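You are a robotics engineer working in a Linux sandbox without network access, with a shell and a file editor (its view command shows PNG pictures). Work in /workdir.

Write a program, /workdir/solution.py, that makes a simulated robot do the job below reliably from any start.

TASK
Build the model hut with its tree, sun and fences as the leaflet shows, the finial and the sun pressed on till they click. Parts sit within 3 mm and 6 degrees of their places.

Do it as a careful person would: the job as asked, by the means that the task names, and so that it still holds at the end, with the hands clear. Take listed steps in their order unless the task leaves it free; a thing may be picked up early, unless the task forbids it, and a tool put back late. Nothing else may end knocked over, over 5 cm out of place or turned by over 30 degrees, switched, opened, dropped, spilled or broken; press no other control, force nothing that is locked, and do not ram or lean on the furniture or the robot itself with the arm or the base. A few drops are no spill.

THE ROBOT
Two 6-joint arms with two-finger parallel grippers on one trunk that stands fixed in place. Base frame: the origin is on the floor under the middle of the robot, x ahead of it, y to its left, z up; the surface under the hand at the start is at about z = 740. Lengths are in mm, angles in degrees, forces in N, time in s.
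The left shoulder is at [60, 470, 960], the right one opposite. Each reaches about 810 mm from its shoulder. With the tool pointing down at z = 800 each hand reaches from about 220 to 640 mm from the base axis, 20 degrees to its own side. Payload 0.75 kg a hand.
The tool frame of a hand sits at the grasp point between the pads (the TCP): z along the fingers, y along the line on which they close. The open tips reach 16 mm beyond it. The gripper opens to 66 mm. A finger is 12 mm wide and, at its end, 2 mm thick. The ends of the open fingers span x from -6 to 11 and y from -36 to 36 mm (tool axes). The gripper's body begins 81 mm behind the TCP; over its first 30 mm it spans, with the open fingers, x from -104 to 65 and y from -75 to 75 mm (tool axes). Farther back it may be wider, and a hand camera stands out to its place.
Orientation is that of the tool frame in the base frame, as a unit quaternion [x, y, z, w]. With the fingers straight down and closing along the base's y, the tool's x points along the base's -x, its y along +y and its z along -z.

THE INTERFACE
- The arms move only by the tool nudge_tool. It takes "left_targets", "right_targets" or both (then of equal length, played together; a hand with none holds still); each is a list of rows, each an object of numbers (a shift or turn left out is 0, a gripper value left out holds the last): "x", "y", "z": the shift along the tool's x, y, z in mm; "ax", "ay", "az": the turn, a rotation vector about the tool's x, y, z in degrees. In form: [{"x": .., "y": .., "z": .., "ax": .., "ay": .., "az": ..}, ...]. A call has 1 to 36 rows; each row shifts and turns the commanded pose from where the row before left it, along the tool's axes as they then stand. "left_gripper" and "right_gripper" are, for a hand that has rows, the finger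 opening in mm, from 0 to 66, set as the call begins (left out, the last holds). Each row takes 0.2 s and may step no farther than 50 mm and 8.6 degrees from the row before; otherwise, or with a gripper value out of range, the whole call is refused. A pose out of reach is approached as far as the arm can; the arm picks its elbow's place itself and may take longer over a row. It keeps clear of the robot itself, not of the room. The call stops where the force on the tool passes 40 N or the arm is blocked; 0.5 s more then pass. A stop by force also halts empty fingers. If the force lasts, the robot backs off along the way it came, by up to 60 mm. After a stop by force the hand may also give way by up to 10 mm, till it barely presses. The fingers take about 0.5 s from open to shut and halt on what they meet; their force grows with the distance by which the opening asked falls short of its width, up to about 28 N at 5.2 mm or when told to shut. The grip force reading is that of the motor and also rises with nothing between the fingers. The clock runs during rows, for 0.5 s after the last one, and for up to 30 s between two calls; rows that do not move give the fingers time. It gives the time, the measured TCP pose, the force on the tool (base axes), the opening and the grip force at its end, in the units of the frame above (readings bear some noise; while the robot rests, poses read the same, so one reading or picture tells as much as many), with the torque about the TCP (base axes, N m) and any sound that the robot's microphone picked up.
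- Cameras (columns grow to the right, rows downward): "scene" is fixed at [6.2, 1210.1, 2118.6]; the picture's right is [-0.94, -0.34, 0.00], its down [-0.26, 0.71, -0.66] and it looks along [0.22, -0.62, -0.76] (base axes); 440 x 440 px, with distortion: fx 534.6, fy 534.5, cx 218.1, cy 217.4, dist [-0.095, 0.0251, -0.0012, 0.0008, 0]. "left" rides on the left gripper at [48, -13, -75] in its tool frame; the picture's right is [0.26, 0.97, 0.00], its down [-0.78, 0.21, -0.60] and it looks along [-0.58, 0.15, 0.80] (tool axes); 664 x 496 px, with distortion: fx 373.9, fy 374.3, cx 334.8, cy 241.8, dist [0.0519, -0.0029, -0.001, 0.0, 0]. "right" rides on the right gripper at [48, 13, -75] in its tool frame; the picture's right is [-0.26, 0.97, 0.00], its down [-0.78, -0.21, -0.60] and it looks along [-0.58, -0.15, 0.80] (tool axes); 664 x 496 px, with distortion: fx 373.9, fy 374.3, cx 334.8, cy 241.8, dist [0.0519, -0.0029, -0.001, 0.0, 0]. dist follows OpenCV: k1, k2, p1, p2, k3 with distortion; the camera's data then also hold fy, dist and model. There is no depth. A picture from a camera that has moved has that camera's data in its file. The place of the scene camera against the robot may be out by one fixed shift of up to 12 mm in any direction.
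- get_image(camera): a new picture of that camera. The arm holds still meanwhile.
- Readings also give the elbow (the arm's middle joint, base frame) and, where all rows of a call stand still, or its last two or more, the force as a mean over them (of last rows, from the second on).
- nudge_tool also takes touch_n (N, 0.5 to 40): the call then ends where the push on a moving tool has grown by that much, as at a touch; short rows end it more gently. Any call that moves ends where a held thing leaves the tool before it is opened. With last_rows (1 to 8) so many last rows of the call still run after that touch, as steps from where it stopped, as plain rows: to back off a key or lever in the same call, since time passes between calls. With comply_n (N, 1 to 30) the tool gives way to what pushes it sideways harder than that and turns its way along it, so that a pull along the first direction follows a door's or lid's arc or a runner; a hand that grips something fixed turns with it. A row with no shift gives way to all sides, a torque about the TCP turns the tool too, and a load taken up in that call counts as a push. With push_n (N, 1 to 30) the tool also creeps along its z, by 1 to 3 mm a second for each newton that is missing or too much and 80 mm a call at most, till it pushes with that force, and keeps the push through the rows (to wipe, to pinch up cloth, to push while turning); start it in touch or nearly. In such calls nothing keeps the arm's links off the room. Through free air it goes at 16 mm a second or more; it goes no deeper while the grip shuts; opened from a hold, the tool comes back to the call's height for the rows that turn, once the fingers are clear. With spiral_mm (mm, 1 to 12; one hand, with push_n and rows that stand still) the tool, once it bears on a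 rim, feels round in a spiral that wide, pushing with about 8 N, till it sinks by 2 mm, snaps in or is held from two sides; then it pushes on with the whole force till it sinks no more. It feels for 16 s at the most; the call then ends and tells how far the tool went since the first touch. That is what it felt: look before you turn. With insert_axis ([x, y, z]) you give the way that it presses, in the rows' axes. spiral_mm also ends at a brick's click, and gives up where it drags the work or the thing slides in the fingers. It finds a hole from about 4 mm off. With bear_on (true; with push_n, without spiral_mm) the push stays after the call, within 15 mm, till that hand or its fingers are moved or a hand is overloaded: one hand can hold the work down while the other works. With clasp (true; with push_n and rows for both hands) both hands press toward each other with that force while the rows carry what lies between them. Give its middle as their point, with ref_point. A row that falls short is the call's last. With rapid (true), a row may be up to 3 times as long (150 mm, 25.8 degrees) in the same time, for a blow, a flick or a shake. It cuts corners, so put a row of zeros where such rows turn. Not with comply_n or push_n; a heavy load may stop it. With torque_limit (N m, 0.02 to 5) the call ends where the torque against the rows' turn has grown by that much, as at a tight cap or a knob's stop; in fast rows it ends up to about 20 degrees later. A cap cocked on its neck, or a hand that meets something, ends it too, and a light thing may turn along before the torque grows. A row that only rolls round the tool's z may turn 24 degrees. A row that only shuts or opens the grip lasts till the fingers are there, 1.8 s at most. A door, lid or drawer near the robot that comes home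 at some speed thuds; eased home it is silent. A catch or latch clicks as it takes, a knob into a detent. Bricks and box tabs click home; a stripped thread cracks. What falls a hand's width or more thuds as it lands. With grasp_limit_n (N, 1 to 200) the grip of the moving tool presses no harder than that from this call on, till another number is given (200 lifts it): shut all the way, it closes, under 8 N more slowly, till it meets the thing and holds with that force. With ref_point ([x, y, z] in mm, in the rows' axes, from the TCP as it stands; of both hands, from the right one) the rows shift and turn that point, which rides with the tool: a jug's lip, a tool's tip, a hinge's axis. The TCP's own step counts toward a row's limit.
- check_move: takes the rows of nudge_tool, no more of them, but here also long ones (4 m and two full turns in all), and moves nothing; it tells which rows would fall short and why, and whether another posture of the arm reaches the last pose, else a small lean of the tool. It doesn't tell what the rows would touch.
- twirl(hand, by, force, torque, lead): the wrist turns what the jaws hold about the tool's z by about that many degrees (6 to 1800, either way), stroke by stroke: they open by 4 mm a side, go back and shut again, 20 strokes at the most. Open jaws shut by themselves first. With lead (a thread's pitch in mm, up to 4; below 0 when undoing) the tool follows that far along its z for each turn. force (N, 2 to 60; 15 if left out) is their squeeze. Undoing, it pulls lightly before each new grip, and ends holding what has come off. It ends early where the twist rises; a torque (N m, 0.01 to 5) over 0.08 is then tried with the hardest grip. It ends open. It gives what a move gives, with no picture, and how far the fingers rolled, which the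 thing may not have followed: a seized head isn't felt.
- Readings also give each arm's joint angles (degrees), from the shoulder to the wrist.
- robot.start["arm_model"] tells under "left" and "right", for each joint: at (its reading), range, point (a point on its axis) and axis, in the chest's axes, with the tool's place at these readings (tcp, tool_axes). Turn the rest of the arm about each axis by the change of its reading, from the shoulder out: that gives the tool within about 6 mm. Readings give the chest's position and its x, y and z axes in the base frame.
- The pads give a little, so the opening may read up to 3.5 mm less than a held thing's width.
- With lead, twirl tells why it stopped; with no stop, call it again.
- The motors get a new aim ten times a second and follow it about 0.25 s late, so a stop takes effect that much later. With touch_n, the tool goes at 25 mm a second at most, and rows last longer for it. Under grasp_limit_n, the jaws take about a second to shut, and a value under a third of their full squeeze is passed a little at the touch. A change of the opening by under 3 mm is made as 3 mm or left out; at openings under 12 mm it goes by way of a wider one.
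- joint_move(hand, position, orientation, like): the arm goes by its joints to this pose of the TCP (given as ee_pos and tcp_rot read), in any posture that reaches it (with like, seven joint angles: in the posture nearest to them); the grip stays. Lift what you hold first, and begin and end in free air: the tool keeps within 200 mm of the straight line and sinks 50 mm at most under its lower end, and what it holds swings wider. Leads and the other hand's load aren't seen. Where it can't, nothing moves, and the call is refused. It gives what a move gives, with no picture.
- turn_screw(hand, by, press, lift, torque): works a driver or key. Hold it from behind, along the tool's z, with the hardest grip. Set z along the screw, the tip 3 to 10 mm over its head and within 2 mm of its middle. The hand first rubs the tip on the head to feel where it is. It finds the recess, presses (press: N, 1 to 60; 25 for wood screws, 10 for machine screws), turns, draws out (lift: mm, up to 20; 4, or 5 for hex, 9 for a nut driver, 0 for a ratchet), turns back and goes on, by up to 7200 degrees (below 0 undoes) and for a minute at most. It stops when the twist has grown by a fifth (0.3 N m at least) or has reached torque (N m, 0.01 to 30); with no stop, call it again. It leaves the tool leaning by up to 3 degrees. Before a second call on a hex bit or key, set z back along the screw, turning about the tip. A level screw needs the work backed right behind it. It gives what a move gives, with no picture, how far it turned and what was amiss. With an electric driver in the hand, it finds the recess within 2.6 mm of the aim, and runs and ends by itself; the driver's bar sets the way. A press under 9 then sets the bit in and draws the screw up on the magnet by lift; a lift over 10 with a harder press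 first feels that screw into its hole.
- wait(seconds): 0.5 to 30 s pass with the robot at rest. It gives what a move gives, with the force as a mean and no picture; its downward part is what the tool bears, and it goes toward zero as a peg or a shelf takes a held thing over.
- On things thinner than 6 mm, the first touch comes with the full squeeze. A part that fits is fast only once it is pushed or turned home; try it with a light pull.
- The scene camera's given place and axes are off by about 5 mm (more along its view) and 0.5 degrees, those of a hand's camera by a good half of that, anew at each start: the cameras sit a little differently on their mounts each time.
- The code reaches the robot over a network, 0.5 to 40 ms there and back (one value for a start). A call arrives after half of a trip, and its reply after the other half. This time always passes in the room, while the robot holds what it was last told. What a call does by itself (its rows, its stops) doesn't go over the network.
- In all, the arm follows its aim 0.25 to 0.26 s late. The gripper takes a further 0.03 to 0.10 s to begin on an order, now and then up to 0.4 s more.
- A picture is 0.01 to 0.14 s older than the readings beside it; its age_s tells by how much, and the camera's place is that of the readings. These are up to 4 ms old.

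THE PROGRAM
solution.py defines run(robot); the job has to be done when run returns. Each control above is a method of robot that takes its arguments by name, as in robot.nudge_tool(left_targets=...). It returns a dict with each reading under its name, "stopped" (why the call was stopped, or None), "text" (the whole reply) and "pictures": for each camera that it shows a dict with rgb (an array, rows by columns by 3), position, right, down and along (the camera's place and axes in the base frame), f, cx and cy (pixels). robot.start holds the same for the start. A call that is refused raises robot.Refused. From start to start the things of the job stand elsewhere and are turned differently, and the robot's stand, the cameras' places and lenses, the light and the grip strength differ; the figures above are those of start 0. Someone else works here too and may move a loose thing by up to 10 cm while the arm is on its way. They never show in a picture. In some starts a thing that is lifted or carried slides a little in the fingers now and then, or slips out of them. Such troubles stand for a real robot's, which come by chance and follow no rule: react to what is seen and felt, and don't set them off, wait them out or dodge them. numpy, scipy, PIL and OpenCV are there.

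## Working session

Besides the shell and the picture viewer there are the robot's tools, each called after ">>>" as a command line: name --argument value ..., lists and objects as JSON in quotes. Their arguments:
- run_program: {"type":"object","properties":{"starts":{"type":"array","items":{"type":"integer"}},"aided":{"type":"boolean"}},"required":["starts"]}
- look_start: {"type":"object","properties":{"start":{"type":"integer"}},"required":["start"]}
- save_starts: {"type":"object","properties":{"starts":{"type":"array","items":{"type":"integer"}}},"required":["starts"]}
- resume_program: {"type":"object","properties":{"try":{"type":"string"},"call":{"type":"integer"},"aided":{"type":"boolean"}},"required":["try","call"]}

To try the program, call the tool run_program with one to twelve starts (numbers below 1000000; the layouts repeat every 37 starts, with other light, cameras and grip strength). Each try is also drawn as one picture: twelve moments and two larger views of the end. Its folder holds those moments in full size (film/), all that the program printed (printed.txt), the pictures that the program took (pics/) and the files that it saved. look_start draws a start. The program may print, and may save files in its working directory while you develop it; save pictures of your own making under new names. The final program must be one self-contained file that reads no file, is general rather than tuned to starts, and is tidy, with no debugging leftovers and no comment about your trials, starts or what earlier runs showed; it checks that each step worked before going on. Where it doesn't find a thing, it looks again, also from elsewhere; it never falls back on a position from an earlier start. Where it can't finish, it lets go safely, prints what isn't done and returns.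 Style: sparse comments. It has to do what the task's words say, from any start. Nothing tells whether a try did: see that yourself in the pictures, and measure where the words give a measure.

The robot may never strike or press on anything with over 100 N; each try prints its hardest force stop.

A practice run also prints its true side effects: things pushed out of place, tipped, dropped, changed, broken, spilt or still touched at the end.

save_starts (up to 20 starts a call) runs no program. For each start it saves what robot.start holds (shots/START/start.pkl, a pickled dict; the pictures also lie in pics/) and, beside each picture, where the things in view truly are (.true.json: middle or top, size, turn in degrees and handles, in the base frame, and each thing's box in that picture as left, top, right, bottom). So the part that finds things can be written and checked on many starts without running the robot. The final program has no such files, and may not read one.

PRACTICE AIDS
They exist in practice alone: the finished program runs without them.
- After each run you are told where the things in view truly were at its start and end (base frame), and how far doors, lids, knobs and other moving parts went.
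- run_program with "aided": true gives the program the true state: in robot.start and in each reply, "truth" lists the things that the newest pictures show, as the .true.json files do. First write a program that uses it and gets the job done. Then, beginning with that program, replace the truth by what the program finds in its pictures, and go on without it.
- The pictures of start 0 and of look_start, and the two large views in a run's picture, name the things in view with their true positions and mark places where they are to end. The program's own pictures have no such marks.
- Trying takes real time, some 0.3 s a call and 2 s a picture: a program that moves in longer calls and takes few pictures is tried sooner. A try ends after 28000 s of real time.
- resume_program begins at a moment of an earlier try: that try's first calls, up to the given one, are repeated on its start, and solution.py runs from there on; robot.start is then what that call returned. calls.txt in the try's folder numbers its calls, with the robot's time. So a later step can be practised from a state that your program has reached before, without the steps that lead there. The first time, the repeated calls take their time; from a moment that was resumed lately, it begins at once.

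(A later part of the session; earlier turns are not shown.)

```bash
cd /workdir && cat src/c_arm.py src/d_vision.py
```

```text
# ---------------------------------------------------------------- arms

LINKS = [((0, 0, 0), 2), ((0, 0, 0), 1), ((59.55, 0, 300), 1), ((0, 0, 300), 2), ((0, 0, 0), 1), ((0, 0, 0), 2)]
HAND_LENGTH = 199.75
JOINT_LOW = np.array([-150, -60, 18, -165, 12, -171])
JOINT_HIGH = np.array([150, 67, 165, 165, 121, 171])
STRETCH = 594
# Friction lets a joint rest anywhere in a band round its command.
BAND = np.array([0.33, 2.0, 0.85, 0.28, 0.45, 0.33])
BAND_MIDDLE = np.array([0, 0.5, 0, 0, 0.15, 0])
STIFFNESS = np.array([150, 265, 227, 78, 37, 10]) * DEG
OFFSET, SAG, BASE, TIP, DRIFT, MOUNT = (slice(*s) for s in ((0, 6), (6, 10), (10, 16), (16, 22), (22, 28), (28, 34)))
ARM_SIGMA = np.r_[[2.5] * 6, 0.1, 0.2, 0.8, 0.8, [6] * 3, [0.5] * 3, [0.4] * 3, [0.2] * 3,
                  [0.3] * 3, [0.1] * 3, [2.6] * 3, [0.35] * 3]
FINGER_TIP = 16.41


def chain(shoulder, q):
    T, out = frame(shoulder), []
    for (offset, axis), a in zip(LINKS, q):
        c, s = math.cos(a * DEG), math.sin(a * DEG)
        T = T @ frame(offset, ((c, -s, 0), (s, c, 0), (0, 0, 1)) if axis == 2 else ((c, 0, s), (0, 1, 0), (-s, 0, c)))
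        out.append(T)
    return out + [T @ frame((0, 0, HAND_LENGTH))]


def solve(shoulder, T):
    x, y, z = T[:3, 3] - HAND_LENGTH * T[:3, 2] - shoulder
    r = math.hypot(x, y)
    bend = math.acos(min(1, max(-1, (r * r + z * z - 305.85 ** 2 - 300 ** 2) / (2 * 305.85 * 300))))
    lean = math.atan2(r, z) - math.atan2(300 * math.sin(bend), 305.85 + 300 * math.cos(bend))
    waist = math.atan2(y, x)
    c, s, cp, sp = math.cos(waist), math.sin(waist), math.cos(lean + bend), math.sin(lean + bend)
    W = np.array([[c * cp, s * cp, -sp], [-s, c, 0], [c * sp, s * sp, cp]]) @ T[:3, :3]
    wrist = math.atan2(W[1, 2], W[0, 2]), math.acos(min(1, max(-1, W[2, 2]))), math.atan2(W[2, 1], -W[2, 0])
    return np.array([waist, lean, bend, *wrist]) / DEG + (0, -11.227, 11.227, 0, 0, 0)


def joint_twists(links):
    axes = np.array([T[:3, axis] for T, (_, axis) in zip(links, LINKS)])
    return np.c_[np.cross([T[:3, 3] for T in links[:6]], axes) * DEG, axes].T


def weight_torques(links):
    masses = [(1.0, links[2][:3, 3], 1), (0.8, links[3][:3, 3], 2), (0.6, carry(links[6], (0, 0, -110)), 4)]
    J = joint_twists(links) / DEG
    return np.array([sum(-0.01 * m * (J[2, j] + np.cross(J[3:, j], p * DEG)[2]) for m, p, last in masses if j <= last)
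                     for j in range(1, 5)])


def finger_section(depth):
    """Extent in x and y of a finger, measured from its pad, this far behind its tip."""
    knuckle = np.interp(depth, (42, 56, 72, 82), (0, 8, 5, 0))
    return (max(-1.35 - 0.359 * depth, -27), min(8.33 + 0.207 * depth + knuckle, 28), min(2.69 + 0.415 * depth, 24))


def finger_shape(side):
    shape = Shape('black')

    def at(x, y, depth):
        return np.array([[x, side * y, FINGER_TIP - depth]])

    lines = [(at(9.16, 4.35, 4), at(15.78, 17.63, 36), (0.5, 0.5 * side, 0.7)),
             (at(6.8, 0, 0), at(0.15, 0, 0), (0, -0.7 * side, 0.7)),
             (at(-2.79, 0.4, 4), at(-22.89, 5.94, 60), (-0.7, -0.7 * side, 0))]
    facing = np.array([9, 0, -9])
    for A, B, outward in lines:
        shape.add(A, B, outward + facing, outward - facing, SMOOTH)
    for depths in ((-0.6, 42), (42, 56, 75)):
        corners = []
        for d in depths:
            x0, x1, thick = finger_section(d)
            corners += [at(x, y, d) for x in (x0 - 0.8, x1 + 0.8) for y in (0.1 * d - 0.2, thick + 0.8)]
        shape.block(np.vstack(corners))
    return shape


def finger_balls():
    balls = []
    for d in (1, 4, 8, 13, 19, 26, 34, 43, 53, 64, 76, 88):
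        x0, x1, thick = finger_section(d)
        r = min(thick / 2, 5)
        for x in np.linspace(x0 + r, x1 - r, 3 if d < 30 else 5):
            balls += [(x, y, FINGER_TIP - d, r) for y in ((r,) if d < 10 else (r + 0.05 * d, thick - r))]
    return np.array(balls)


PALM = (Shape('black').block(np.vstack([level(rect(56, 160), z) for z in (-62, -200)]))
        .block(np.vstack([level(rect(46, 50, 52), z) for z in (-60, -105)])))
FINGERS = {side: finger_shape(side) for side in (-1, 1)}
FINGER_BALLS = finger_balls()
BODY_BALLS = np.array([(x, y, z, 12) for x in (-13, 13) for y in np.linspace(-65, 65, 10) for z in (-92, -110)]
                      + [(54, y, -84, 15) for y in (-13, 13)] + [(34, 0, -94, 14), (-45, 0, -122, 20)]
                      + [(-82, y, z, 24) for y in (-10, 10) for z in (-112, -130)]
                      + [(0, 0, z, 38) for z in (-135, -165, -200)], float)


def hand_balls(gap):
    finger = FINGER_BALLS + (0, gap / 2, 0, 0)
    return np.vstack([finger, finger * (1, -1, 1, 1), BODY_BALLS])


def moved(T, balls):
    return np.c_[carry(T, balls[:, :3]), balls[:, 3]]


class Arm:
    """One arm: its readings, its command, and the model that turns readings into the true pose."""

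    def __init__(self, side, robot, at):
        self.side, self.robot, self.at = side, robot, at
        self.sign = 1 if side == 'left' else -1
        self.shoulder = np.array([60.0, 470 * self.sign, 960])
        self.par = np.zeros(len(ARM_SIGMA))
        self.note(robot.start)
        self.command = self.reading
        self.mount = inv(self.reading) @ camera_pose(robot.start['pictures'][side])
        self.band_middle, self.band_side = BAND_MIDDLE.copy(), np.zeros(6)
        self.seen_from, self.held, self.held_width, self.opening, self.other = self.q, None, 0, 66, None
        self.balance, self.clicked = np.ones(3, np.float32), False

    def note(self, reply):
        x, y, z, w = unit(np.array(reply[self.side + '_tcp_rot'], float))
        self.reading = frame(reply[self.side + '_ee_pos'],
                             rot(unit(np.array([x, y, z])) * 2 * math.atan2(math.hypot(x, y, z), w) / DEG))
        self.q = solve(self.shoulder, self.reading)
        self.gap = reply[self.side + '_finger_gap']
        self.reply = reply

    def base(self):
        return frame(self.shoulder) @ twist(self.par[BASE]) @ frame(-self.shoulder)

    def error(self, q):
        load = weight_torques(chain(self.shoulder, q))
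        return self.par[OFFSET] + np.r_[0, self.par[SAG] * load, 0], load

    def pose(self, q=None):
        q = self.q if q is None else q
        return self.base() @ chain(self.shoulder, q + self.error(q)[0])[6] @ twist(self.par[TIP] + self.par[DRIFT])

    def jacobian(self, size, q=None):
        q = self.q if q is None else q
        error, load = self.error(q)
        links = chain(self.shoulder, q + error)
        J = np.zeros((6, len(self.par)))
        J[:, OFFSET] = adjoint(self.base()) @ joint_twists(links)
        J[:, SAG] = J[:, 1:5] * load
        J[:, BASE] = adjoint(frame(self.shoulder))
        J[:, TIP] = J[:, DRIFT] = adjoint(self.base() @ links[6])
        full = np.zeros((6, size))
        full[:, self.at] = J
        return full

    def eye(self):
        return self.mount @ twist(self.par[MOUNT])

    def joints(self, T, exact=True):
        """Joint readings that put the tool truly at T, or None where it is out of reach."""
        T = inv(self.base()) @ T @ inv(twist(self.par[TIP] + self.par[DRIFT]))
        if norm(T[:3, 3] - HAND_LENGTH * T[:3, 2] - self.shoulder) > STRETCH + 7 * exact:
            return None
        true = solve(self.shoulder, T)
        q = true - self.par[OFFSET]
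        if exact:
            q = true - self.error(q)[0]
        return q if (q > JOINT_LOW - 2 * exact).all() and (q < JOINT_HIGH + 2 * exact).all() else None

    def balls(self, q=None, gap=None):
        q = self.q if q is None else q
        links = chain(self.shoulder, q + self.par[OFFSET])
        forearm = np.linspace(links[2][:3, 3], links[3][:3, 3], 6)
        return np.vstack([moved(self.base() @ links[6], hand_balls(self.gap if gap is None else gap)), level(forearm, 45)])

    def shapes(self):
        T = self.pose()
        return [(FINGERS[side], T @ frame((0, side * self.gap / 2, 0))) for side in (-1, 1)] + [(PALM, T)]

    def send(self, poses, gap=None, rest=0, **options):
        rows, last = [], self.command
        for T in poses:
            step = untwist(inv(last) @ T)
            n = int(max(norm(step[:3]) / 49, norm(step[3:]) / 8.5)) + 1
            for A, B in itertools.pairwise([blend(last, T, k / n) for k in range(n + 1)]):
                rows.append(dict(zip(('x', 'y', 'z', 'ax', 'ay', 'az'), map(float, untwist(inv(A) @ B)))))
            last = T
        rows += [{'x': 0.0}] * rest
        if gap is not None:
            self.opening = options[self.side + '_gripper'] = float(np.clip(gap, 0, 66))
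        for k in range(0, len(rows), 36):
            self.note(self.robot.nudge_tool(**{self.side + '_targets': rows[k:k + 36]}, **options))
            self.other.note(self.reply)
            self.clicked |= 'click' in self.reply['text']
            if self.reply['stopped'] or 'out of reach' in self.reply['text']:
                self.command, self.band_side = self.reading, np.zeros(6)
                return False
        self.command = last
        return True

    def lead_for(self, force):
        """How far the commands must lead the joints for the tool to push with this force."""
        links = chain(self.shoulder, self.q)
        return (adjoint(frame(-links[6][:3, 3])) @ joint_twists(links))[:3].T @ force / DEG / 1000 / STIFFNESS

    def follow(self, path, lead=None, **options):
        """Goes through joint positions, leading each joint across its friction band; lead is for moves in touch."""
        poses, q = [], self.q
        for target in path:
            self.band_side = np.clip(self.band_side + (target - q) / 0.06, -1, 1)
            q = target
            aim = q - self.band_middle + self.band_side * BAND / 2 + (0 if lead is None else lead)
            aim[2] = max(aim[2], 16)
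            poses.append(chain(self.shoulder, aim)[6])
        done = self.send(poses, **options)
        if done and lead is None:
            self.band_middle = np.clip(self.band_middle + 0.7 * (self.q - q), BAND_MIDDLE - 2, BAND_MIDDLE + 2)
        return done

    def trace(self, poses, **options):
        path = [self.joints(T) for T in poses]
        if path[-1] is None:
            raise Trouble('out of reach')
        return self.follow([q for q in path if q is not None], **options)

    def line(self, T, step=12, **options):
        A = self.pose()
        way = untwist(inv(A) @ T)
        n = int(max(norm(way[:3]) / step, norm(way[3:]) / 5)) + 1
        return self.trace([blend(A, T, k / n) for k in range(1, n + 1)], **options)

    def sweep(self, stations, **options):
        path, q = [], self.q
        for target in stations:
            way = untwist(inv(chain(self.shoulder, q)[6]) @ chain(self.shoulder, target)[6])
            pace = 28 if self.held else 36
            n = int(max(norm(way[:3]) / pace, norm(way[3:]) / 7, np.abs(target - q).max() / 7.5)) + 2
            shares = np.cumsum(np.r_[0.5, np.ones(n - 1), 0.4])
            path += [q + (target - q) * w for w in shares / shares[-1]]
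            q = target
        return self.follow(path, **options)

    def grip(self, gap, rest=3):
        return self.send([], gap, rest)


def camera_pose(picture):
    U, _, V = np.linalg.svd(np.c_[picture['right'], picture['down'], picture['along']])
    return frame(picture['position'], U @ V)


# ---------------------------------------------------------------- pictures

# Hue from and to, saturation from and to, brightness from and to (the table being 1).
COLOURS = {'lawn': [(75, 113, 0.28, 1, 0.15, 9)], 'leaf': [(110, 160, 0.22, 1, 0.15, 9)], 'red': [(-12, 19, 0.22, 1, 0.4, 9)],
           'brown': [(8, 29, 0.27, 0.9, 0.17, 1.6)], 'olive': [(0, 68, 0.25, 0.9, 0.15, 1.3)], 'orange': [(14, 34, 0.52, 1, 0.7, 9)],
           'wood': [(26, 60, 0.24, 0.58, 0.6, 9)], 'yellow': [(34, 66, 0.53, 1, 0.3, 9), (49, 66, 0.33, 1, 1.3, 9)],
           'blue': [(170, 222, 0.11, 0.7, 0.3, 9)], 'white': [(-60, 300, 0, 0.17, 1.15, 9)], 'pale': [(-60, 300, 0, 0.24, 0.6, 9)],
           'cream': [(20, 70, 0.05, 0.3, 1.0, 9)], 'ivory': [(10, 80, 0.05, 0.5, 0.35, 9)], 'green': [(70, 165, 0.15, 1, 0.08, 9)],
           'black': [(-60, 300, 0, 0.4, 0, 0.62)]}
# Shade and the lawn's glow shift the colour of a part.
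TINTED = {'brown': 'olive', 'white': 'pale', 'cream': 'ivory', 'leaf': 'green'}


class Picture:
    def __init__(self, arm, data):
        self.arm, self.rgb, self.gap = arm, data['rgb'], arm.gap
        self.q = solve(arm.shoulder, camera_pose(data) @ inv(arm.mount))
        self.smooth = cv2.GaussianBlur(self.rgb.astype(np.float32), (0, 0), 0.6)
        self.focal = np.array([data['f'], data.get('fy', data['f'])])
        self.centre = np.array([data['cx'], data['cy']])
        self.distortion = np.array(data.get('dist', [0] * 5), float)
        self.size = np.array(self.rgb.shape[1::-1])
        self.hsv, self.masks = None, {}

    def pose(self):
        return self.arm.pose(self.q) @ self.arm.eye()

    def pixels(self, P):
        z = np.maximum(P[:, 2], 1)
        x, y = P[:, 0] / z, P[:, 1] / z
        r2 = np.minimum(x * x + y * y, 2.5)
        k1, k2, p1, p2, _ = self.distortion
        k = 1 + r2 * (k1 + k2 * r2)
        return np.c_[x * k + 2 * p1 * x * y + p2 * (r2 + 2 * x * x),
                     y * k + p1 * (r2 + 2 * y * y) + 2 * p2 * x * y] * self.focal + self.centre

    def project(self, P):
        return self.pixels(carry(inv(self.pose()), P))

    def inside(self, uv, margin=4):
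        return ((uv > margin) & (uv < self.size - 1 - margin)).all(1)

    def ground(self, uv, z):
        K = np.array([[self.focal[0], 0, self.centre[0]], [0, self.focal[1], self.centre[1]], [0, 0, 1]])
        flat = cv2.undistortPoints(np.asarray(uv, float).reshape(-1, 1, 2), K, self.distortion).reshape(-1, 2)
        T = self.pose()
        rays = level(flat, 1) @ T[:3, :3].T
        return T[:3, 3] + rays * ((z - T[2, 3]) / np.minimum(rays[:, 2], -1e-3))[:, None]

    def table_colour(self):
        uv = np.mgrid[4:self.size[0]:8, 4:self.size[1]:8].reshape(2, -1).T
        P, rgb = self.ground(uv, TABLE), self.smooth[uv[:, 1], uv[:, 0]]
        top = rgb.max(1)
        plain = (P[:, 0] > 320) & (P[:, 0] < 950) & (np.abs(P[:, 1]) < 680) & (top > 72) & (top < 225) & (np.ptp(rgb, axis=1) < 0.2 * top)
        return rgb[plain]

    def mask(self, colour):
        if self.hsv is None:
            table = self.table_colour()
            grey = np.median(table[:, 1]) if len(table) > 150 else 130
            self.hsv = cv2.cvtColor(cv2.GaussianBlur(self.smooth, (0, 0), 0.6)
                                    / self.arm.balance / np.float32(np.clip(grey, 100, 190)), cv2.COLOR_RGB2HSV)
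            self.hsv[..., 0] = (self.hsv[..., 0] + 60) % 360 - 60
        if colour not in self.masks:
            self.masks[colour] = np.max([cv2.inRange(self.hsv, box[::2].copy(), box[1::2].copy()) for box in np.array(COLOURS[colour], float)], 0) // 255
        return self.masks[colour]

    def outlines(self, shape, T):
        """The convex outline of each block of a shape, in pixels."""
< truncated lines 319-384 >
...length[k]
        local = E[e, :3] + share[:, None] * (E[e, 3:6] - E[e, :3])
        both = E[e, 6:9] + E[e, 9:12]
        grazing = unit(np.cross(E[e, 3:6] - E[e, :3], inv(T)[:3, 3] - local))
        outward = np.where(outline[e, None], grazing * np.sign((grazing * both).sum(1, keepdims=True)), unit(both))
        rounding = shape.bevel * (E[e, 12:13] == CREASE)
        local = local + rounding * (outward - 2 * both / np.maximum((both * both).sum(1, keepdims=True), 0.5))
        P = carry(T, local)
        uv = picture.pixels(P)
        keep = picture.inside(uv) & (local[:, 2] > floor) & ((length < 12) | (np.minimum(share, 1 - share) * length > 1.5))
        for screen, S in screens:
            if keep.any():
                back = inv(S)
                keep[keep] = ~screen.hides(back[:3, 3], carry(back, P[keep]))
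        e, P, self.local, self.uv = e[keep], P[keep], local[keep], uv[keep]
        self.edge, self.share, self.scale = e, share[keep], picture.focal[0] / P[:, 2]
        self.kind, self.outline, self.painted = E[e, 12], outline[e], E[e, 13] > 0
        self.blur = np.where(self.outline | (self.kind == RIM), 0.08, 0.1 + 0.45 * shape.bevel) * self.scale
        gradient = np.stack([(picture.pixels(P + 0.01 * T[:3, k]) - self.uv) / 0.01 for k in range(3)], 2)
        along = unit(np.einsum('nij,nj->ni', gradient, E[e, 3:6] - E[e, :3]))
        normal = np.c_[along[:, 1], -along[:, 0]]
        outward = np.where((self.kind == RIM)[:, None], E[e, 9:12], E[e, 6:9] + E[e, 9:12])
        self.normal = normal * np.where(np.einsum('ni,nij,nj->n', normal, gradient, outward) < 0, -1, 1)[:, None]
        pull = np.einsum('ni,nij->nj', self.normal, gradient)
        self.rows = np.c_[pull, np.cross(self.local, pull) * DEG]
        self.count = len(e)
        self.alone = np.ones(len(e), bool)

    def support(self, picture, colour):
        """How well the picture bears the marks out, from 0 to 1."""
        hit = np.abs(picture.sharp_edges(self, 3)) < np.maximum(1, 0.25 * self.scale + self.blur)
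        inner, outer = ((self.uv + k * self.normal).round().astype(int).T[::-1] for k in (-2.5, 2.5))
        weight = np.where(self.outline | (self.kind == RIM), 1, 0.3) * np.where(self.alone, 1, 0.2)
        weight = weight * np.where(picture.mask('black')[tuple(outer)] & self.outline, 0.4, 1)
        paint = picture.mask(TINTED.get(colour, colour))[tuple(inner)][self.outline & self.painted]
        return np.average(hit, weights=weight) * (min(1, 0.3 + 1.4 * paint.mean()) if len(paint) > 8 else 1)


def single_out(all_marks):
    """Flags the marks that have another edge so near that the two could be mixed up."""
    uv, normal, outline = (np.concatenate([getattr(m, name) for m in all_marks]) for name in ('uv', 'normal', 'outline'))
    owner = np.concatenate([np.full(m.count, k) for k, m in enumerate(all_marks)])
    pairs = cKDTree(uv).query_pairs(3.6, output_type='ndarray')
    i, j = np.r_[pairs, pairs[:, ::-1]].T
    beside = np.abs(((uv[j] - uv[i]) * normal[i]).sum(1)) > 0.9
    alone = np.ones(len(uv), bool)
    alone[i[(owner[i] != owner[j]) | (beside & (outline[j] | ~outline[i]))]] = False
    for k, marks in enumerate(all_marks):
        marks.alone = alone[owner == k]


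# ---------------------------------------------------------------- the world

FLAT = np.array([1, 1, 0, 0, 0, 1.0])
MODEL_ERROR = np.diag(np.r_[[0.1] * 3, [0.06] * 3] ** 2)


class Body:
    def __init__(self, kind, at=None, parent=None, T=None):
        self.kind, self.shape, self.at, self.parent, self.T = kind, kind.shape, at, parent, T
        self.placed = self.sure = False

    def pose(self):
        return self.T if self.parent is None else self.parent.pose() @ self.T

    def jacobian(self, size):
        J = np.zeros((6, size)) if self.parent is None else self.parent.jacobian(size)
        if self.at:
            J[:, self.at] += adjoint(self.pose())
        return J


class World:
    """A Kalman filter over the errors of both arms and the poses of all things, fed with edges from pictures."""

    def __init__(self, robot):
        n = len(ARM_SIGMA)
        self.arms = [Arm(side, robot, slice(k * n, (k + 1) * n)) for k, side in enumerate(('left', 'right'))]
        self.arms[0].other, self.arms[1].other = self.arms[1], self.arms[0]
        kinds = [LAWN, TRAY, TRAY] + [entry[0] for entry in PACKING]
        self.bodies = [Body(kind, slice(2 * n + 6 * k, 2 * n + 6 * k + 6)) for k, kind in enumerate(kinds)]
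        self.lawn, self.parts = self.bodies[0], self.bodies[3:]
        self.trays = {'left': self.bodies[1], 'right': self.bodies[2]}
        self.size = 2 * n + 6 * len(kinds)
        self.cov = np.diag(np.r_[ARM_SIGMA, ARM_SIGMA, np.zeros(6 * len(kinds))] ** 2)
        self.leaflet = None

    def known(self):
        return [b for b in self.bodies if b.T is not None]

    def put(self, body, T, sigma, parent=None, axes=None):
        """Sets a body's pose afresh; sigma is about its own axes, or about those of the frame axes."""
        body.parent, body.T = parent, T if parent is None else inv(parent.pose()) @ T
        self.cov[body.at, :] = self.cov[:, body.at] = 0
        self.loosen(body, sigma, axes)

    def loosen(self, body, sigma, axes=None):
        A = np.eye(6) if axes is None else adjoint(inv(body.pose()) @ axes)
        self.cov[body.at, body.at] += A @ np.diag(np.square(sigma)) @ A.T

    def spread(self, body, other=None):
        """Standard deviations of a body's pose in its own axes, against another body or arm."""
        J = body.jacobian(self.size) - (0 if other is None else other.jacobian(self.size))
        J = adjoint(inv(body.pose())) @ J
        return np.sqrt(np.maximum(np.diag(J @ self.cov @ J.T), 0))

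    def save(self):
        return [a.par.copy() for a in self.arms], [(b.parent, b.T) for b in self.bodies], self.cov.copy()

    def restore(self, saved, shift=None):
        for arm, par in zip(self.arms, saved[0]):
            arm.par = par + (0 if shift is None else shift[arm.at])
        for body, (parent, T) in zip(self.bodies, saved[1]):
            body.parent, body.T = parent, T if shift is None or T is None else T @ twist(shift[body.at])
        self.cov = saved[2].copy()

    def drift(self, arm, q):
        keep = math.exp(-norm(q - arm.seen_from) / 30)
        at = slice(arm.at.start + DRIFT.start, arm.at.start + DRIFT.stop)
        self.cov[at, :] *= keep
        self.cov[:, at] *= keep
        self.cov[at, at] += np.diag((1 - keep ** 2) * ARM_SIGMA[DRIFT] ** 2)
        arm.par[DRIFT] *= keep
        arm.seen_from = q

    def screens(self, picture):
        back = inv(picture.pose())
        return [(shape, back @ T) for shape, T in [(b.shape, b.pose()) for b in self.known()] + picture.arm.other.shapes()] + picture.fingers()

    def marks(self, picture, body, screens=None):
        screens = self.screens(picture) if screens is None else screens
        T = inv(picture.pose()) @ body.pose()
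        direction = unit(carry(T, body.shape.middle))
        half = math.asin(min(1, body.shape.radius / norm(carry(T, body.shape.middle)))) / DEG
        near = []
        for shape, S in screens:
            middle = carry(S, shape.middle)
            if norm(middle) < shape.radius or angle(middle, direction) < half + math.asin(shape.radius / norm(middle)) / DEG:
                near.append((shape, S))
        sunk = -body.T[2, 3] if body.parent in self.bodies[:3] else 0
        return Marks(picture, body.shape, T, near if body.at else [], sunk + 3 if sunk > 5 else -np.inf)

    def sightings(self, picture, bodies):
        arm = picture.arm
        camera = arm.jacobian(self.size, picture.q)
        camera[:, arm.at.start + MOUNT.start:arm.at.start + MOUNT.stop] = adjoint(picture.pose())
        screens = self.screens(picture)
        found = [(body, self.marks(picture, body, screens)) for body in bodies]
        found = [(body, marks) for body, marks in found if marks.count >= 10]
        if found:
            single_out([marks for _, marks in found])
        return [(body, marks, adjoint(inv(body.pose())) @ (body.jacobian(self.size) - camera)) for body, marks in found]

    def align(self, picture, bodies):
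        saved, shift, gain = self.save(), np.zeros(self.size), np.eye(self.size)
        doubt = {}
        for body, marks, J in self.sightings(picture, bodies):
            doubt[body] = 3 * np.percentile(np.sqrt(np.abs((marks.rows @ (J @ self.cov @ J.T) * marks.rows).sum(1))), 80)
        widest = max(doubt.values(), default=0)
        for limit in (70, 20, 13, 9, 6, 4, 3, 2, 2):
            if not doubt or (widest < 9 if limit == 70 else limit > max(4, widest / 2)):
                continue
            terms = []
            for body, marks, J in self.sightings(picture, doubt):
                reach = max(2, min(limit, math.ceil(doubt[body])))
                if reach <= 4:
                    offset = np.where(marks.alone, picture.sharp_edges(marks, reach), np.nan)
                elif limit == 70:
                    offset, reach = picture.colour_shift(marks, body.shape.colour, reach), max(5, reach / 2)
                else:
                    offset = picture.colour_edges(marks, body.shape.colour, reach)
                found = np.isfinite(offset)
                terms.append((marks.rows[found], offset[found] + marks.rows[found] @ (J @ shift), J, reach, marks.blur[found]))
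            for scale in (1, 0.5, 0.25, 0.25):
                H, g = np.zeros((self.size, self.size)), np.zeros(self.size)
                for rows, offset, J, reach, blur in terms:
                    miss = (offset - rows @ (J @ shift)) / np.hypot(scale * reach, blur)
                    weight = 1 / (1 + miss ** 2) / (max(0.6, reach / 2.5) ** 2 + 4 * blur ** 2)
                    h = rows.T @ (rows * weight[:, None])
                    soften = np.linalg.inv(np.eye(6) + h @ MODEL_ERROR)
                    H += J.T @ soften @ h @ J
                    g += J.T @ soften @ rows.T @ (weight * offset)
                gain = np.eye(self.size) + saved[2] @ H
                shift = np.linalg.solve(gain, saved[2] @ g)
            self.restore(saved, shift)
        cov = np.linalg.solve(gain, saved[2])
        self.cov = (cov + cov.T) / 2
        return {body: marks.support(picture, body.shape.colour) for body, marks, _ in self.sightings(picture, doubt)}

    def update(self, picture, bodies):
        """Fits the bodies to the picture, leaving out those that it does not bear out; gives each one's support."""
        self.drift(picture.arm, picture.q)
        self.drift(picture.arm.other, picture.arm.other.q)
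        saved, bodies, support = self.save(), [b for b in bodies if b.T is not None], {}
        while bodies:
            result = self.align(picture, bodies)
            support.update(result)
            good = [b for b in result if result[b] >= b.kind.seen]
            if len(good) == len(result):
                break
            self.restore(saved)
            bodies = good
        return support

    def see_fingers(self, picture):
        arm = picture.arm
        now, arm.q = arm.q, picture.q
        fingers = [Body(Kind('finger', FINGERS[side], 1), None, arm, frame((0, side * picture.gap / 2, 0))) for side in (-1, 1)]
        saved = self.save()
        good = min(self.align(picture, fingers).values(), default=0) > 0.85
        if not good:
            self.restore(saved)
        arm.q = now
        return good

    def attempt(self, picture, body, T, sigma, parent=None, axes=None):
        """Tries a guess at a body's pose against a picture; gives the support and the state that goes with it."""
        saved = self.save()
        self.put(body, T, sigma, parent, axes)
        support = self.align(picture, [body]).get(body, 0)
        result = self.save()
        self.restore(saved)
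        return support, result

    def plan_view(self, pictures, z, colours):
        """Votes of the pictures over a 4 mm grid at height z: the sum of the weights of the colours seen there."""
        grid = np.mgrid[150:800:4, -800:800:4]
        P, votes, count = level(grid.reshape(2, -1).T, z), 0, 1e-3
        for picture in pictures:
            uv = picture.project(P).round().astype(int)
            inside = picture.inside(uv, 0)
            u, v = uv[inside].T
            vote, seen = np.zeros((2, len(P)))
            seen[inside] = 1 - picture.mask('black')[v, u]
            vote[inside] = sum(weight * picture.mask(colour)[v, u].astype(float) for colour, weight in colours.items()) - 1
            votes, count = votes + vote * seen, count + seen
        return (votes / count).reshape(grid.shape[1:]).astype(np.float32), grid

    def best_place(self, pictures, z, colours, box, yaws, side=0, open_behind=False):
        """Where the box holds the most votes and has the fewest round it."""
        votes, grid = self.plan_view(pictures, z, colours)
        patch = np.mgrid[-248:249:4, -248:249:4].transpose(1, 2, 0)
        best = (-np.inf,)
        for yaw in yaws:
            local = patch @ rz(yaw)[:2, :2]
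            outside = np.maximum(box[:2] - local, local - box[2:]).max(2)
            border = (outside < 24) & ((local[..., 0] < box[2]) | (not open_behind))
            template = np.where(outside < 0, 1, np.where(border, -1, 0)).astype(np.float32)
            score = cv2.filter2D(votes, -1, template, borderType=cv2.BORDER_CONSTANT) - 1e4 * (grid[1] * side < 0)
            at = np.unravel_index(score.argmax(), score.shape)
            best = max(best, (score[at], grid[0][at], grid[1][at], yaw))
        return frame((best[1], best[2], z), rz(best[3]))

    def find_board(self, body, pictures, z, colours, yaws, side=0):
        half = body.shape.points.max(0)[:2]
        place = self.best_place(pictures, z, colours, np.r_[-half, half], yaws, side)
        guesses = [place @ turn(rz(half_turn)) for half_turn in ((0,) if side else (0, 180))]
        doubt = 8 + 3 * self.spread(Body(body.kind, None, pictures[0].arm, EYE))[3:].max()
        results = [self.attempt(picture, body, T, FLAT * (doubt, doubt, 0, 0, 0, 4)) for T in guesses for picture in pictures
                   if picture.inside(picture.project(T[None, :3, 3]), 20).all()]
        support, state = max(results, key=lambda r: r[0], default=(0, None))
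        if support >= body.kind.seen:
            self.restore(state)
        return support >= body.kind.seen

    def find_lawn(self, pictures):
        return self.find_board(self.lawn, pictures, TABLE + 26, {'lawn': 2}, range(0, 180, 5))

    def find_tray(self, side, pictures):
        colours = {'wood': 2, 'yellow': 1.2, 'red': 1.2, 'leaf': 1.2, 'brown': 0.6}
        return self.find_board(self.trays[side], pictures, TABLE + 18, colours, range(-30, 31, 3), 1 if side == 'left' else -1)

    def find_leaflet(self, pictures):
        self.leaflet = LEAFLET, self.best_place(pictures, TABLE, {'white': 2}, np.array([0, -216, 24, 216]), range(-20, 21, 2), 0, True)
```

```bash
cd /workdir && sed -n 66,140p src/d_vision.py; cat src/d_weigh.py
```

```text
        return self.masks[colour]

    def outlines(self, shape, T):
        """The convex outline of each block of a shape, in pixels."""
        T = inv(self.pose()) @ T
        blocks = [carry(T, P) for P in shape.corners]
        return [cv2.convexHull(self.pixels(P[P[:, 2] > 10]).astype(np.float32))[:, 0] for P in blocks if (P[:, 2] > 10).sum() > 2]

    def fingers(self):
        eye = inv(self.arm.eye())
        return [(FINGERS[side], eye @ frame((0, side * self.gap / 2, 0))) for side in (-1, 1)]

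    def profiles(self, image, uv, normal, offsets):
        along = np.c_[-normal[:, 1], normal[:, 0]]
        return sum(cv2.remap(image, ((uv + k * along)[:, None] + offsets[None, :, None] * normal[:, None]).astype(np.float32),
                             None, cv2.INTER_CUBIC, borderMode=cv2.BORDER_REPLICATE) for k in (-1, 0, 1)) / 3

    def sharp_edges(self, marks, reach):
        """For each mark, how far along its normal the nearest strong edge lies (nan for none)."""
        offsets = np.arange(-reach - 1, reach + 1.01, 0.5)
        colour = self.profiles(self.smooth, marks.uv, marks.normal, offsets)
        change = colour[:, 2:] - colour[:, :-2]
        strength = np.where((marks.kind == RIM)[:, None] & (change.sum(2) > 0), 0, norm(change))
        offsets, middle = offsets[1:-1], strength[:, 1:-1]
        peak = (middle >= strength[:, :-2]) & (middle > strength[:, 2:]) & (middle > 5)
        score = np.where(peak, middle ** 0.7 * np.exp(-0.5 * (offsets[1:-1] / (0.7 * reach)) ** 2), 0)
        k, i = score.argmax(1) + 1, np.arange(len(score))
        a, b, c = strength[i, k - 1], strength[i, k], strength[i, k + 1]
        return np.where(score.max(1) > 0, offsets[k] + 0.25 * (a - c) / np.minimum(a - 2 * b + c, -1e-6), np.nan)

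    def colour_edges(self, marks, colour, reach):
        """The same for the place where the colour ends, which can be told from much farther off."""
        offsets = np.arange(-int(reach) - 3.5, int(reach) + 4)
        total = np.cumsum(self.profiles(self.mask(colour).astype(np.float32), marks.uv, marks.normal, offsets), 1)
        drop = (2 * total[:, 3:-3] - total[:, :-6] - total[:, 6:]) / 3
        offsets = offsets[3:-3] + 0.5
        score = np.where(drop > 0.55, drop * np.exp(-0.5 * (offsets / (0.8 * reach)) ** 2), 0)
        return np.where((score.max(1) > 0) & marks.outline & marks.painted, offsets[score.argmax(1)], np.nan)

    def colour_shift(self, marks, colour, reach):
        """The same by the one shift of all marks that best puts the colour inside them."""
        used = marks.outline & marks.painted
        if used.sum() < 8:
            return np.full(marks.count, np.nan)
        uv, normal = (v[used][::1 + used.sum() // 120] for v in (marks.uv, marks.normal))
        depth = np.clip(0.07 * np.sqrt(np.abs(np.linalg.eigvalsh(np.cov(uv.T))[0])), 1.5, 7)
        soft = cv2.GaussianBlur(self.mask(colour).astype(np.float32), (0, 0), depth * 0.7)
        steps = np.linspace(-reach, reach, 2 * int(reach / max(2, depth / 2)) + 1)
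        shifts = np.array(list(itertools.product(steps, steps)))
        inner, outer = (cv2.remap(soft, ((uv + k * normal)[None] + shifts[:, None]).astype(np.float32), None, cv2.INTER_LINEAR,
                                  borderMode=cv2.BORDER_REPLICATE) for k in (-depth, depth))
        score = (inner - outer).mean(1) * np.exp(-0.3 * (norm(shifts) / reach) ** 2)
        return marks.normal @ shifts[score.argmax()] if score.max() > 0.1 else np.full(marks.count, np.nan)


class Marks:
    """Points along the edges of a shape that a picture should show; T takes the shape into the camera's frame."""

    def __init__(self, picture, shape, T, screens, floor=-np.inf, spacing=4):
        E = shape.edges
        to_eye = unit(inv(T)[:3, 3] - E[:, :3])
        f1, f2 = (to_eye * E[:, 6:9]).sum(1), (to_eye * E[:, 9:12]).sum(1)
        outline = ((f1 > 0) != (f2 > 0)) & (E[:, 12] != RIM)
        shown = np.where(E[:, 12] == RIM, f1 > 0.15, outline | ((E[:, 12] == CREASE) & (f1 > 0)))
        e = np.flatnonzero(shown & (E[:, :3] @ T[2, :3] + T[2, 3] > 15) & (E[:, 3:6] @ T[2, :3] + T[2, 3] > 15))
        length = np.minimum(norm(picture.pixels(carry(T, E[e, :3])) - picture.pixels(carry(T, E[e, 3:6]))), 600) + 1e-9
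        total = np.r_[0, np.cumsum(length)]
        at = np.arange(spacing / 2, total[-1], spacing)
        k = np.searchsorted(total, at) - 1
        share, e, length = (at - total[k]) / length[k], e[k], length[k]
        local = E[e, :3] + share[:, None] * (E[e, 3:6] - E[e, :3])
        both = E[e, 6:9] + E[e, 9:12]
        grazing = unit(np.cross(E[e, 3:6] - E[e, :3], inv(T)[:3, 3] - local))
        outward = np.where(outline[e, None], grazing * np.sign((grazing * both).sum(1, keepdims=True)), unit(both))
        rounding = shape.bevel * (E[e, 12:13] == CREASE)
# ---------------------------------------------------------------- finding loose parts

LOOK_ALIKES = [{'red', 'brown', 'orange', 'yellow'}, {'cream', 'white'}, {'leaf'}, {'blue'}]


def paint(image, polygons, value, grow=0):
    for polygon in polygons:
        points = np.round(np.clip(polygon, -4000, 4000) * 8).astype(np.int32)
        cv2.fillConvexPoly(image, points, value, shift=3)
        if grow:
            cv2.polylines(image, [points], True, value, grow, shift=3)
    return image


def unexplained(world, picture, part):
    """Where a picture has the part's colour with nothing known to account for it, and where it can tell at all."""
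    colour = part.shape.colour
    alike = next(group for group in LOOK_ALIKES if colour in group)
    found, clear = picture.mask(colour).copy(), np.ones_like(picture.mask(colour))
    for shape, T in [(b.shape, b.pose()) for b in world.known() if b.sure and b is not part] + [world.leaflet]:
        if shape.colour in alike or shape is LEAFLET:
            paint(clear, picture.outlines(shape, T), 0, 5)
    for shape, T in picture.fingers():
        paint(clear, picture.outlines(shape, picture.pose() @ T), 0, 3)
    found = cv2.morphologyEx(found & clear, cv2.MORPH_OPEN, np.ones((3, 3), np.uint8))
    return found, clear & (found | (1 - cv2.erode(picture.mask('black'), np.ones((9, 9), np.uint8))))


def likely_places(world, pictures, part, count=3):
    """Points where the pictures agree on a patch of the part's colour and size."""
    size = np.sort(np.ptp(part.shape.points, axis=0))
    grid = np.mgrid[200:760:4, -780:780:4]
    masks, places = [unexplained(world, p, part) for p in pictures], []
    inner, outer = (max(1, int(w / 8)) * 2 + 1 for w in (0.6 * size[1], 1.3 * size[2] + 16))
    for z in TABLE + size[0] / 2 + np.array([0, 12, 24]):
        P, votes, seen = level(grid.reshape(2, -1).T, z), 0, 0.7
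        for picture, (found, clear) in zip(pictures, masks):
            uv = picture.project(P).round().astype(int)
            u, v = np.clip(uv, 0, picture.size - 1).T
            inside = picture.inside(uv, 0)
            votes, seen = votes + found[v, u] * inside, seen + clear[v, u] * inside
        share = (votes / seen).reshape(grid.shape[1:]).astype(np.float32) ** 2
        score = cv2.blur(share, (inner, inner)) - cv2.blur(share, (outer, outer))
        peaks = np.argwhere((score == cv2.dilate(score, np.ones((9, 9)))) & (score > 0.04))
        places += [(score[i, j], np.r_[grid[:, i, j], z]) for i, j in peaks]
    chosen = []
    for score, place in sorted(places, key=lambda p: -p[0]):
        if all(norm(place - other) > 20 + size[2] / 2 for _, other in chosen):
            chosen.append((score, place))
    return chosen[:count]


def attitudes(kind):
    if kind.turns:
        faces = [np.eye(3), rx(180)] + [rx(90) @ rz(a) for a in (0, 90, 180, 270)]
        return [rz(yaw) @ R for R in faces for yaw in range(0, 360, 12)]
    k = np.arange(260)
    z = 1 - (1 if kind is LARGE_CROWN else 2) * k / 259
    return [swing(UP, axis) for axis in np.c_[np.sqrt(1 - z * z)[:, None] * np.c_[np.cos(2.4 * k), np.sin(2.4 * k)], z]]


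class Patch:
    """A small window of a picture round the patch of colour that is nearest to a place."""
    SIZE = 72

    def __init__(self, world, picture, part, place):
        self.picture, self.shape, self.camera = picture, part.shape, picture.pose()
        found, clear = unexplained(world, picture, part)
        self.range = carry(inv(self.camera), place)[2]
        self.zoom = self.SIZE / (2 * (1.7 * part.shape.radius + 14) * picture.focal[0] / self.range)
        self.origin = picture.project(place[None])[0] - self.SIZE / 2 / self.zoom
        M = np.c_[np.eye(2), -self.origin] * self.zoom
        found, self.clear = (cv2.warpAffine(m, M, (self.SIZE,) * 2) for m in (found, clear))
        count, labels, stats, centres = cv2.connectedComponentsWithStats(found)
        weight = stats[:, 4] * np.exp(-np.square(norm(centres - self.SIZE / 2) / (0.25 * self.SIZE)))
        weight[0] = 0
        self.mask = ((weight > 0.3 * weight.max())[labels]).astype(np.uint8)
        self.centre = np.argwhere(self.mask).mean(0)[::-1] if self.mask.sum() > 20 else None
        self.filled = cv2.drawContours(self.mask.copy(), cv2.findContours(self.mask, cv2.RETR_EXTERNAL, cv2.CHAIN_APPROX_NONE)[0], -1, 1, -1)
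        bright = cv2.warpAffine(picture.smooth.max(2), M, (self.SIZE,) * 2) * cv2.erode(self.filled, np.ones((3, 3)))
        around = cv2.morphologyEx(bright, cv2.MORPH_CLOSE, cv2.getStructuringElement(cv2.MORPH_ELLIPSE, (15, 15)))
        self.dark = cv2.GaussianBlur((1 - (bright + 5) / (around + 5)) * (bright > 0), (0, 0), 1.5)

    def hole(self, T):
        """How well a dark spot bears out the hole under a part at T; 0 if the hole faces away."""
        facing = T[:3, 2] @ unit(T[:3, 3] - self.camera[:3, 3])
        u, v = np.clip((self.picture.project(T[None, :3, 3])[0] - self.origin) * self.zoom, 0, self.SIZE - 1).round().astype(int)
        return np.clip(2.5 * facing, 0, 1) * self.clear[v, u] * (min(self.dark[v, u], 0.35) - 0.1)

    def compare(self, T):
        """The overlap with the shape at T, and two rows of the equations for the shift that centres it."""
        drawn = paint(np.zeros_like(self.mask), [(P - self.origin) * self.zoom for P in self.picture.outlines(self.shape, T)], 1) & self.clear
        moments = cv2.moments(drawn, True)
        if not moments['m00']:
            return 0, np.zeros((2, 4))
        overlap = (drawn & self.filled).sum() / (drawn | self.filled).sum()
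        miss = (self.centre - np.array([moments['m10'], moments['m01']]) / moments['m00']) / self.zoom
        P = carry(inv(self.camera), carry(T, self.shape.middle))
        rows = np.c_[np.eye(2), -P[:2] / P[2]] @ self.camera[:3, :3].T
        return overlap, np.c_[rows, miss * P[2] / self.picture.focal]


def ground_height(world, points):
    return np.max([np.where((np.abs(carry(inv(b.pose()), points)[..., :2]) < b.shape.points.max(0)[:2]).all(-1), b.pose()[2, 3], TABLE)
                   for b in world.bodies[:3]], 0)


def fit_views(world, pictures, part, T, sigma, axes=None):
    """Fits a guess to several pictures; gives the mean support and the state that goes with it."""
    saved = world.save()
    world.put(part, T, sigma, axes=T @ frame(part.shape.middle) if axes is None else axes)
    for picture in pictures:
        world.align(picture, [part])
    support = [marks.support(p, part.shape.colour) for p in pictures for _, marks, _ in world.sightings(p, [part])]
    state = world.save()
    world.restore(saved)
    return (np.mean(support) if len(support) > 1 else 0), state


def identify(world, pictures, part, place):
    """Finds the pose of a part near a place from close pictures; tells whether it did."""
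    patches = [patch for patch in (Patch(world, p, part, place) for p in pictures) if patch.centre is not None]
    if len(patches) < 2:
        return False
    guesses, kind = [], part.kind

    def likeness(T):
        return np.mean([patch.compare(T)[0] + kind.hollow * patch.hole(T) for patch in patches])

    def rated(T, sigma, axes=None, bonus=0.0):
        support, state = fit_views(world, pictures, part, T, sigma, axes)
        T = state[1][world.bodies.index(part)][1]
        return support + likeness(T) + bonus, support, state, T

    for R in attitudes(kind):
        T = frame(place - R @ part.shape.middle, R)
        for _ in range(2 if guesses else 4):
            rows = np.vstack([patch.compare(T)[1] for patch in patches])
            T[:3, 3] += np.linalg.solve(rows[:, :3].T @ rows[:, :3] + 0.01 * np.eye(3), rows[:, :3].T @ rows[:, 3])
        place = carry(T, part.shape.middle) if not guesses else place
        guesses.append((likeness(T), T))
    guesses.sort(key=lambda g: -g[0])
    if guesses[0][0] < 0.4:
        return False
    fits = [rated(T, (3, 3, 3, 7, 7, 7 * bool(kind.turns))) for _, T in guesses[:12 if kind.turns else 4]]
    T = max(fits, key=lambda fit: fit[0])[3]
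    middle = carry(T, part.shape.middle)
    standing = frame((*middle[:2], ground_height(world, middle) - part.shape.points[:, 2].min()), swing(T[:3, 2], UP) @ T[:3, :3])
    fits.append(rated(standing, LOOSE + (0, 0, 1, 0, 0, 5 * bool(kind.turns)), standing, 0.08))
    _, support, state, _ = max(fits, key=lambda fit: fit[0])
    if support >= kind.seen:
        world.restore(state)
    return support >= kind.seen
```

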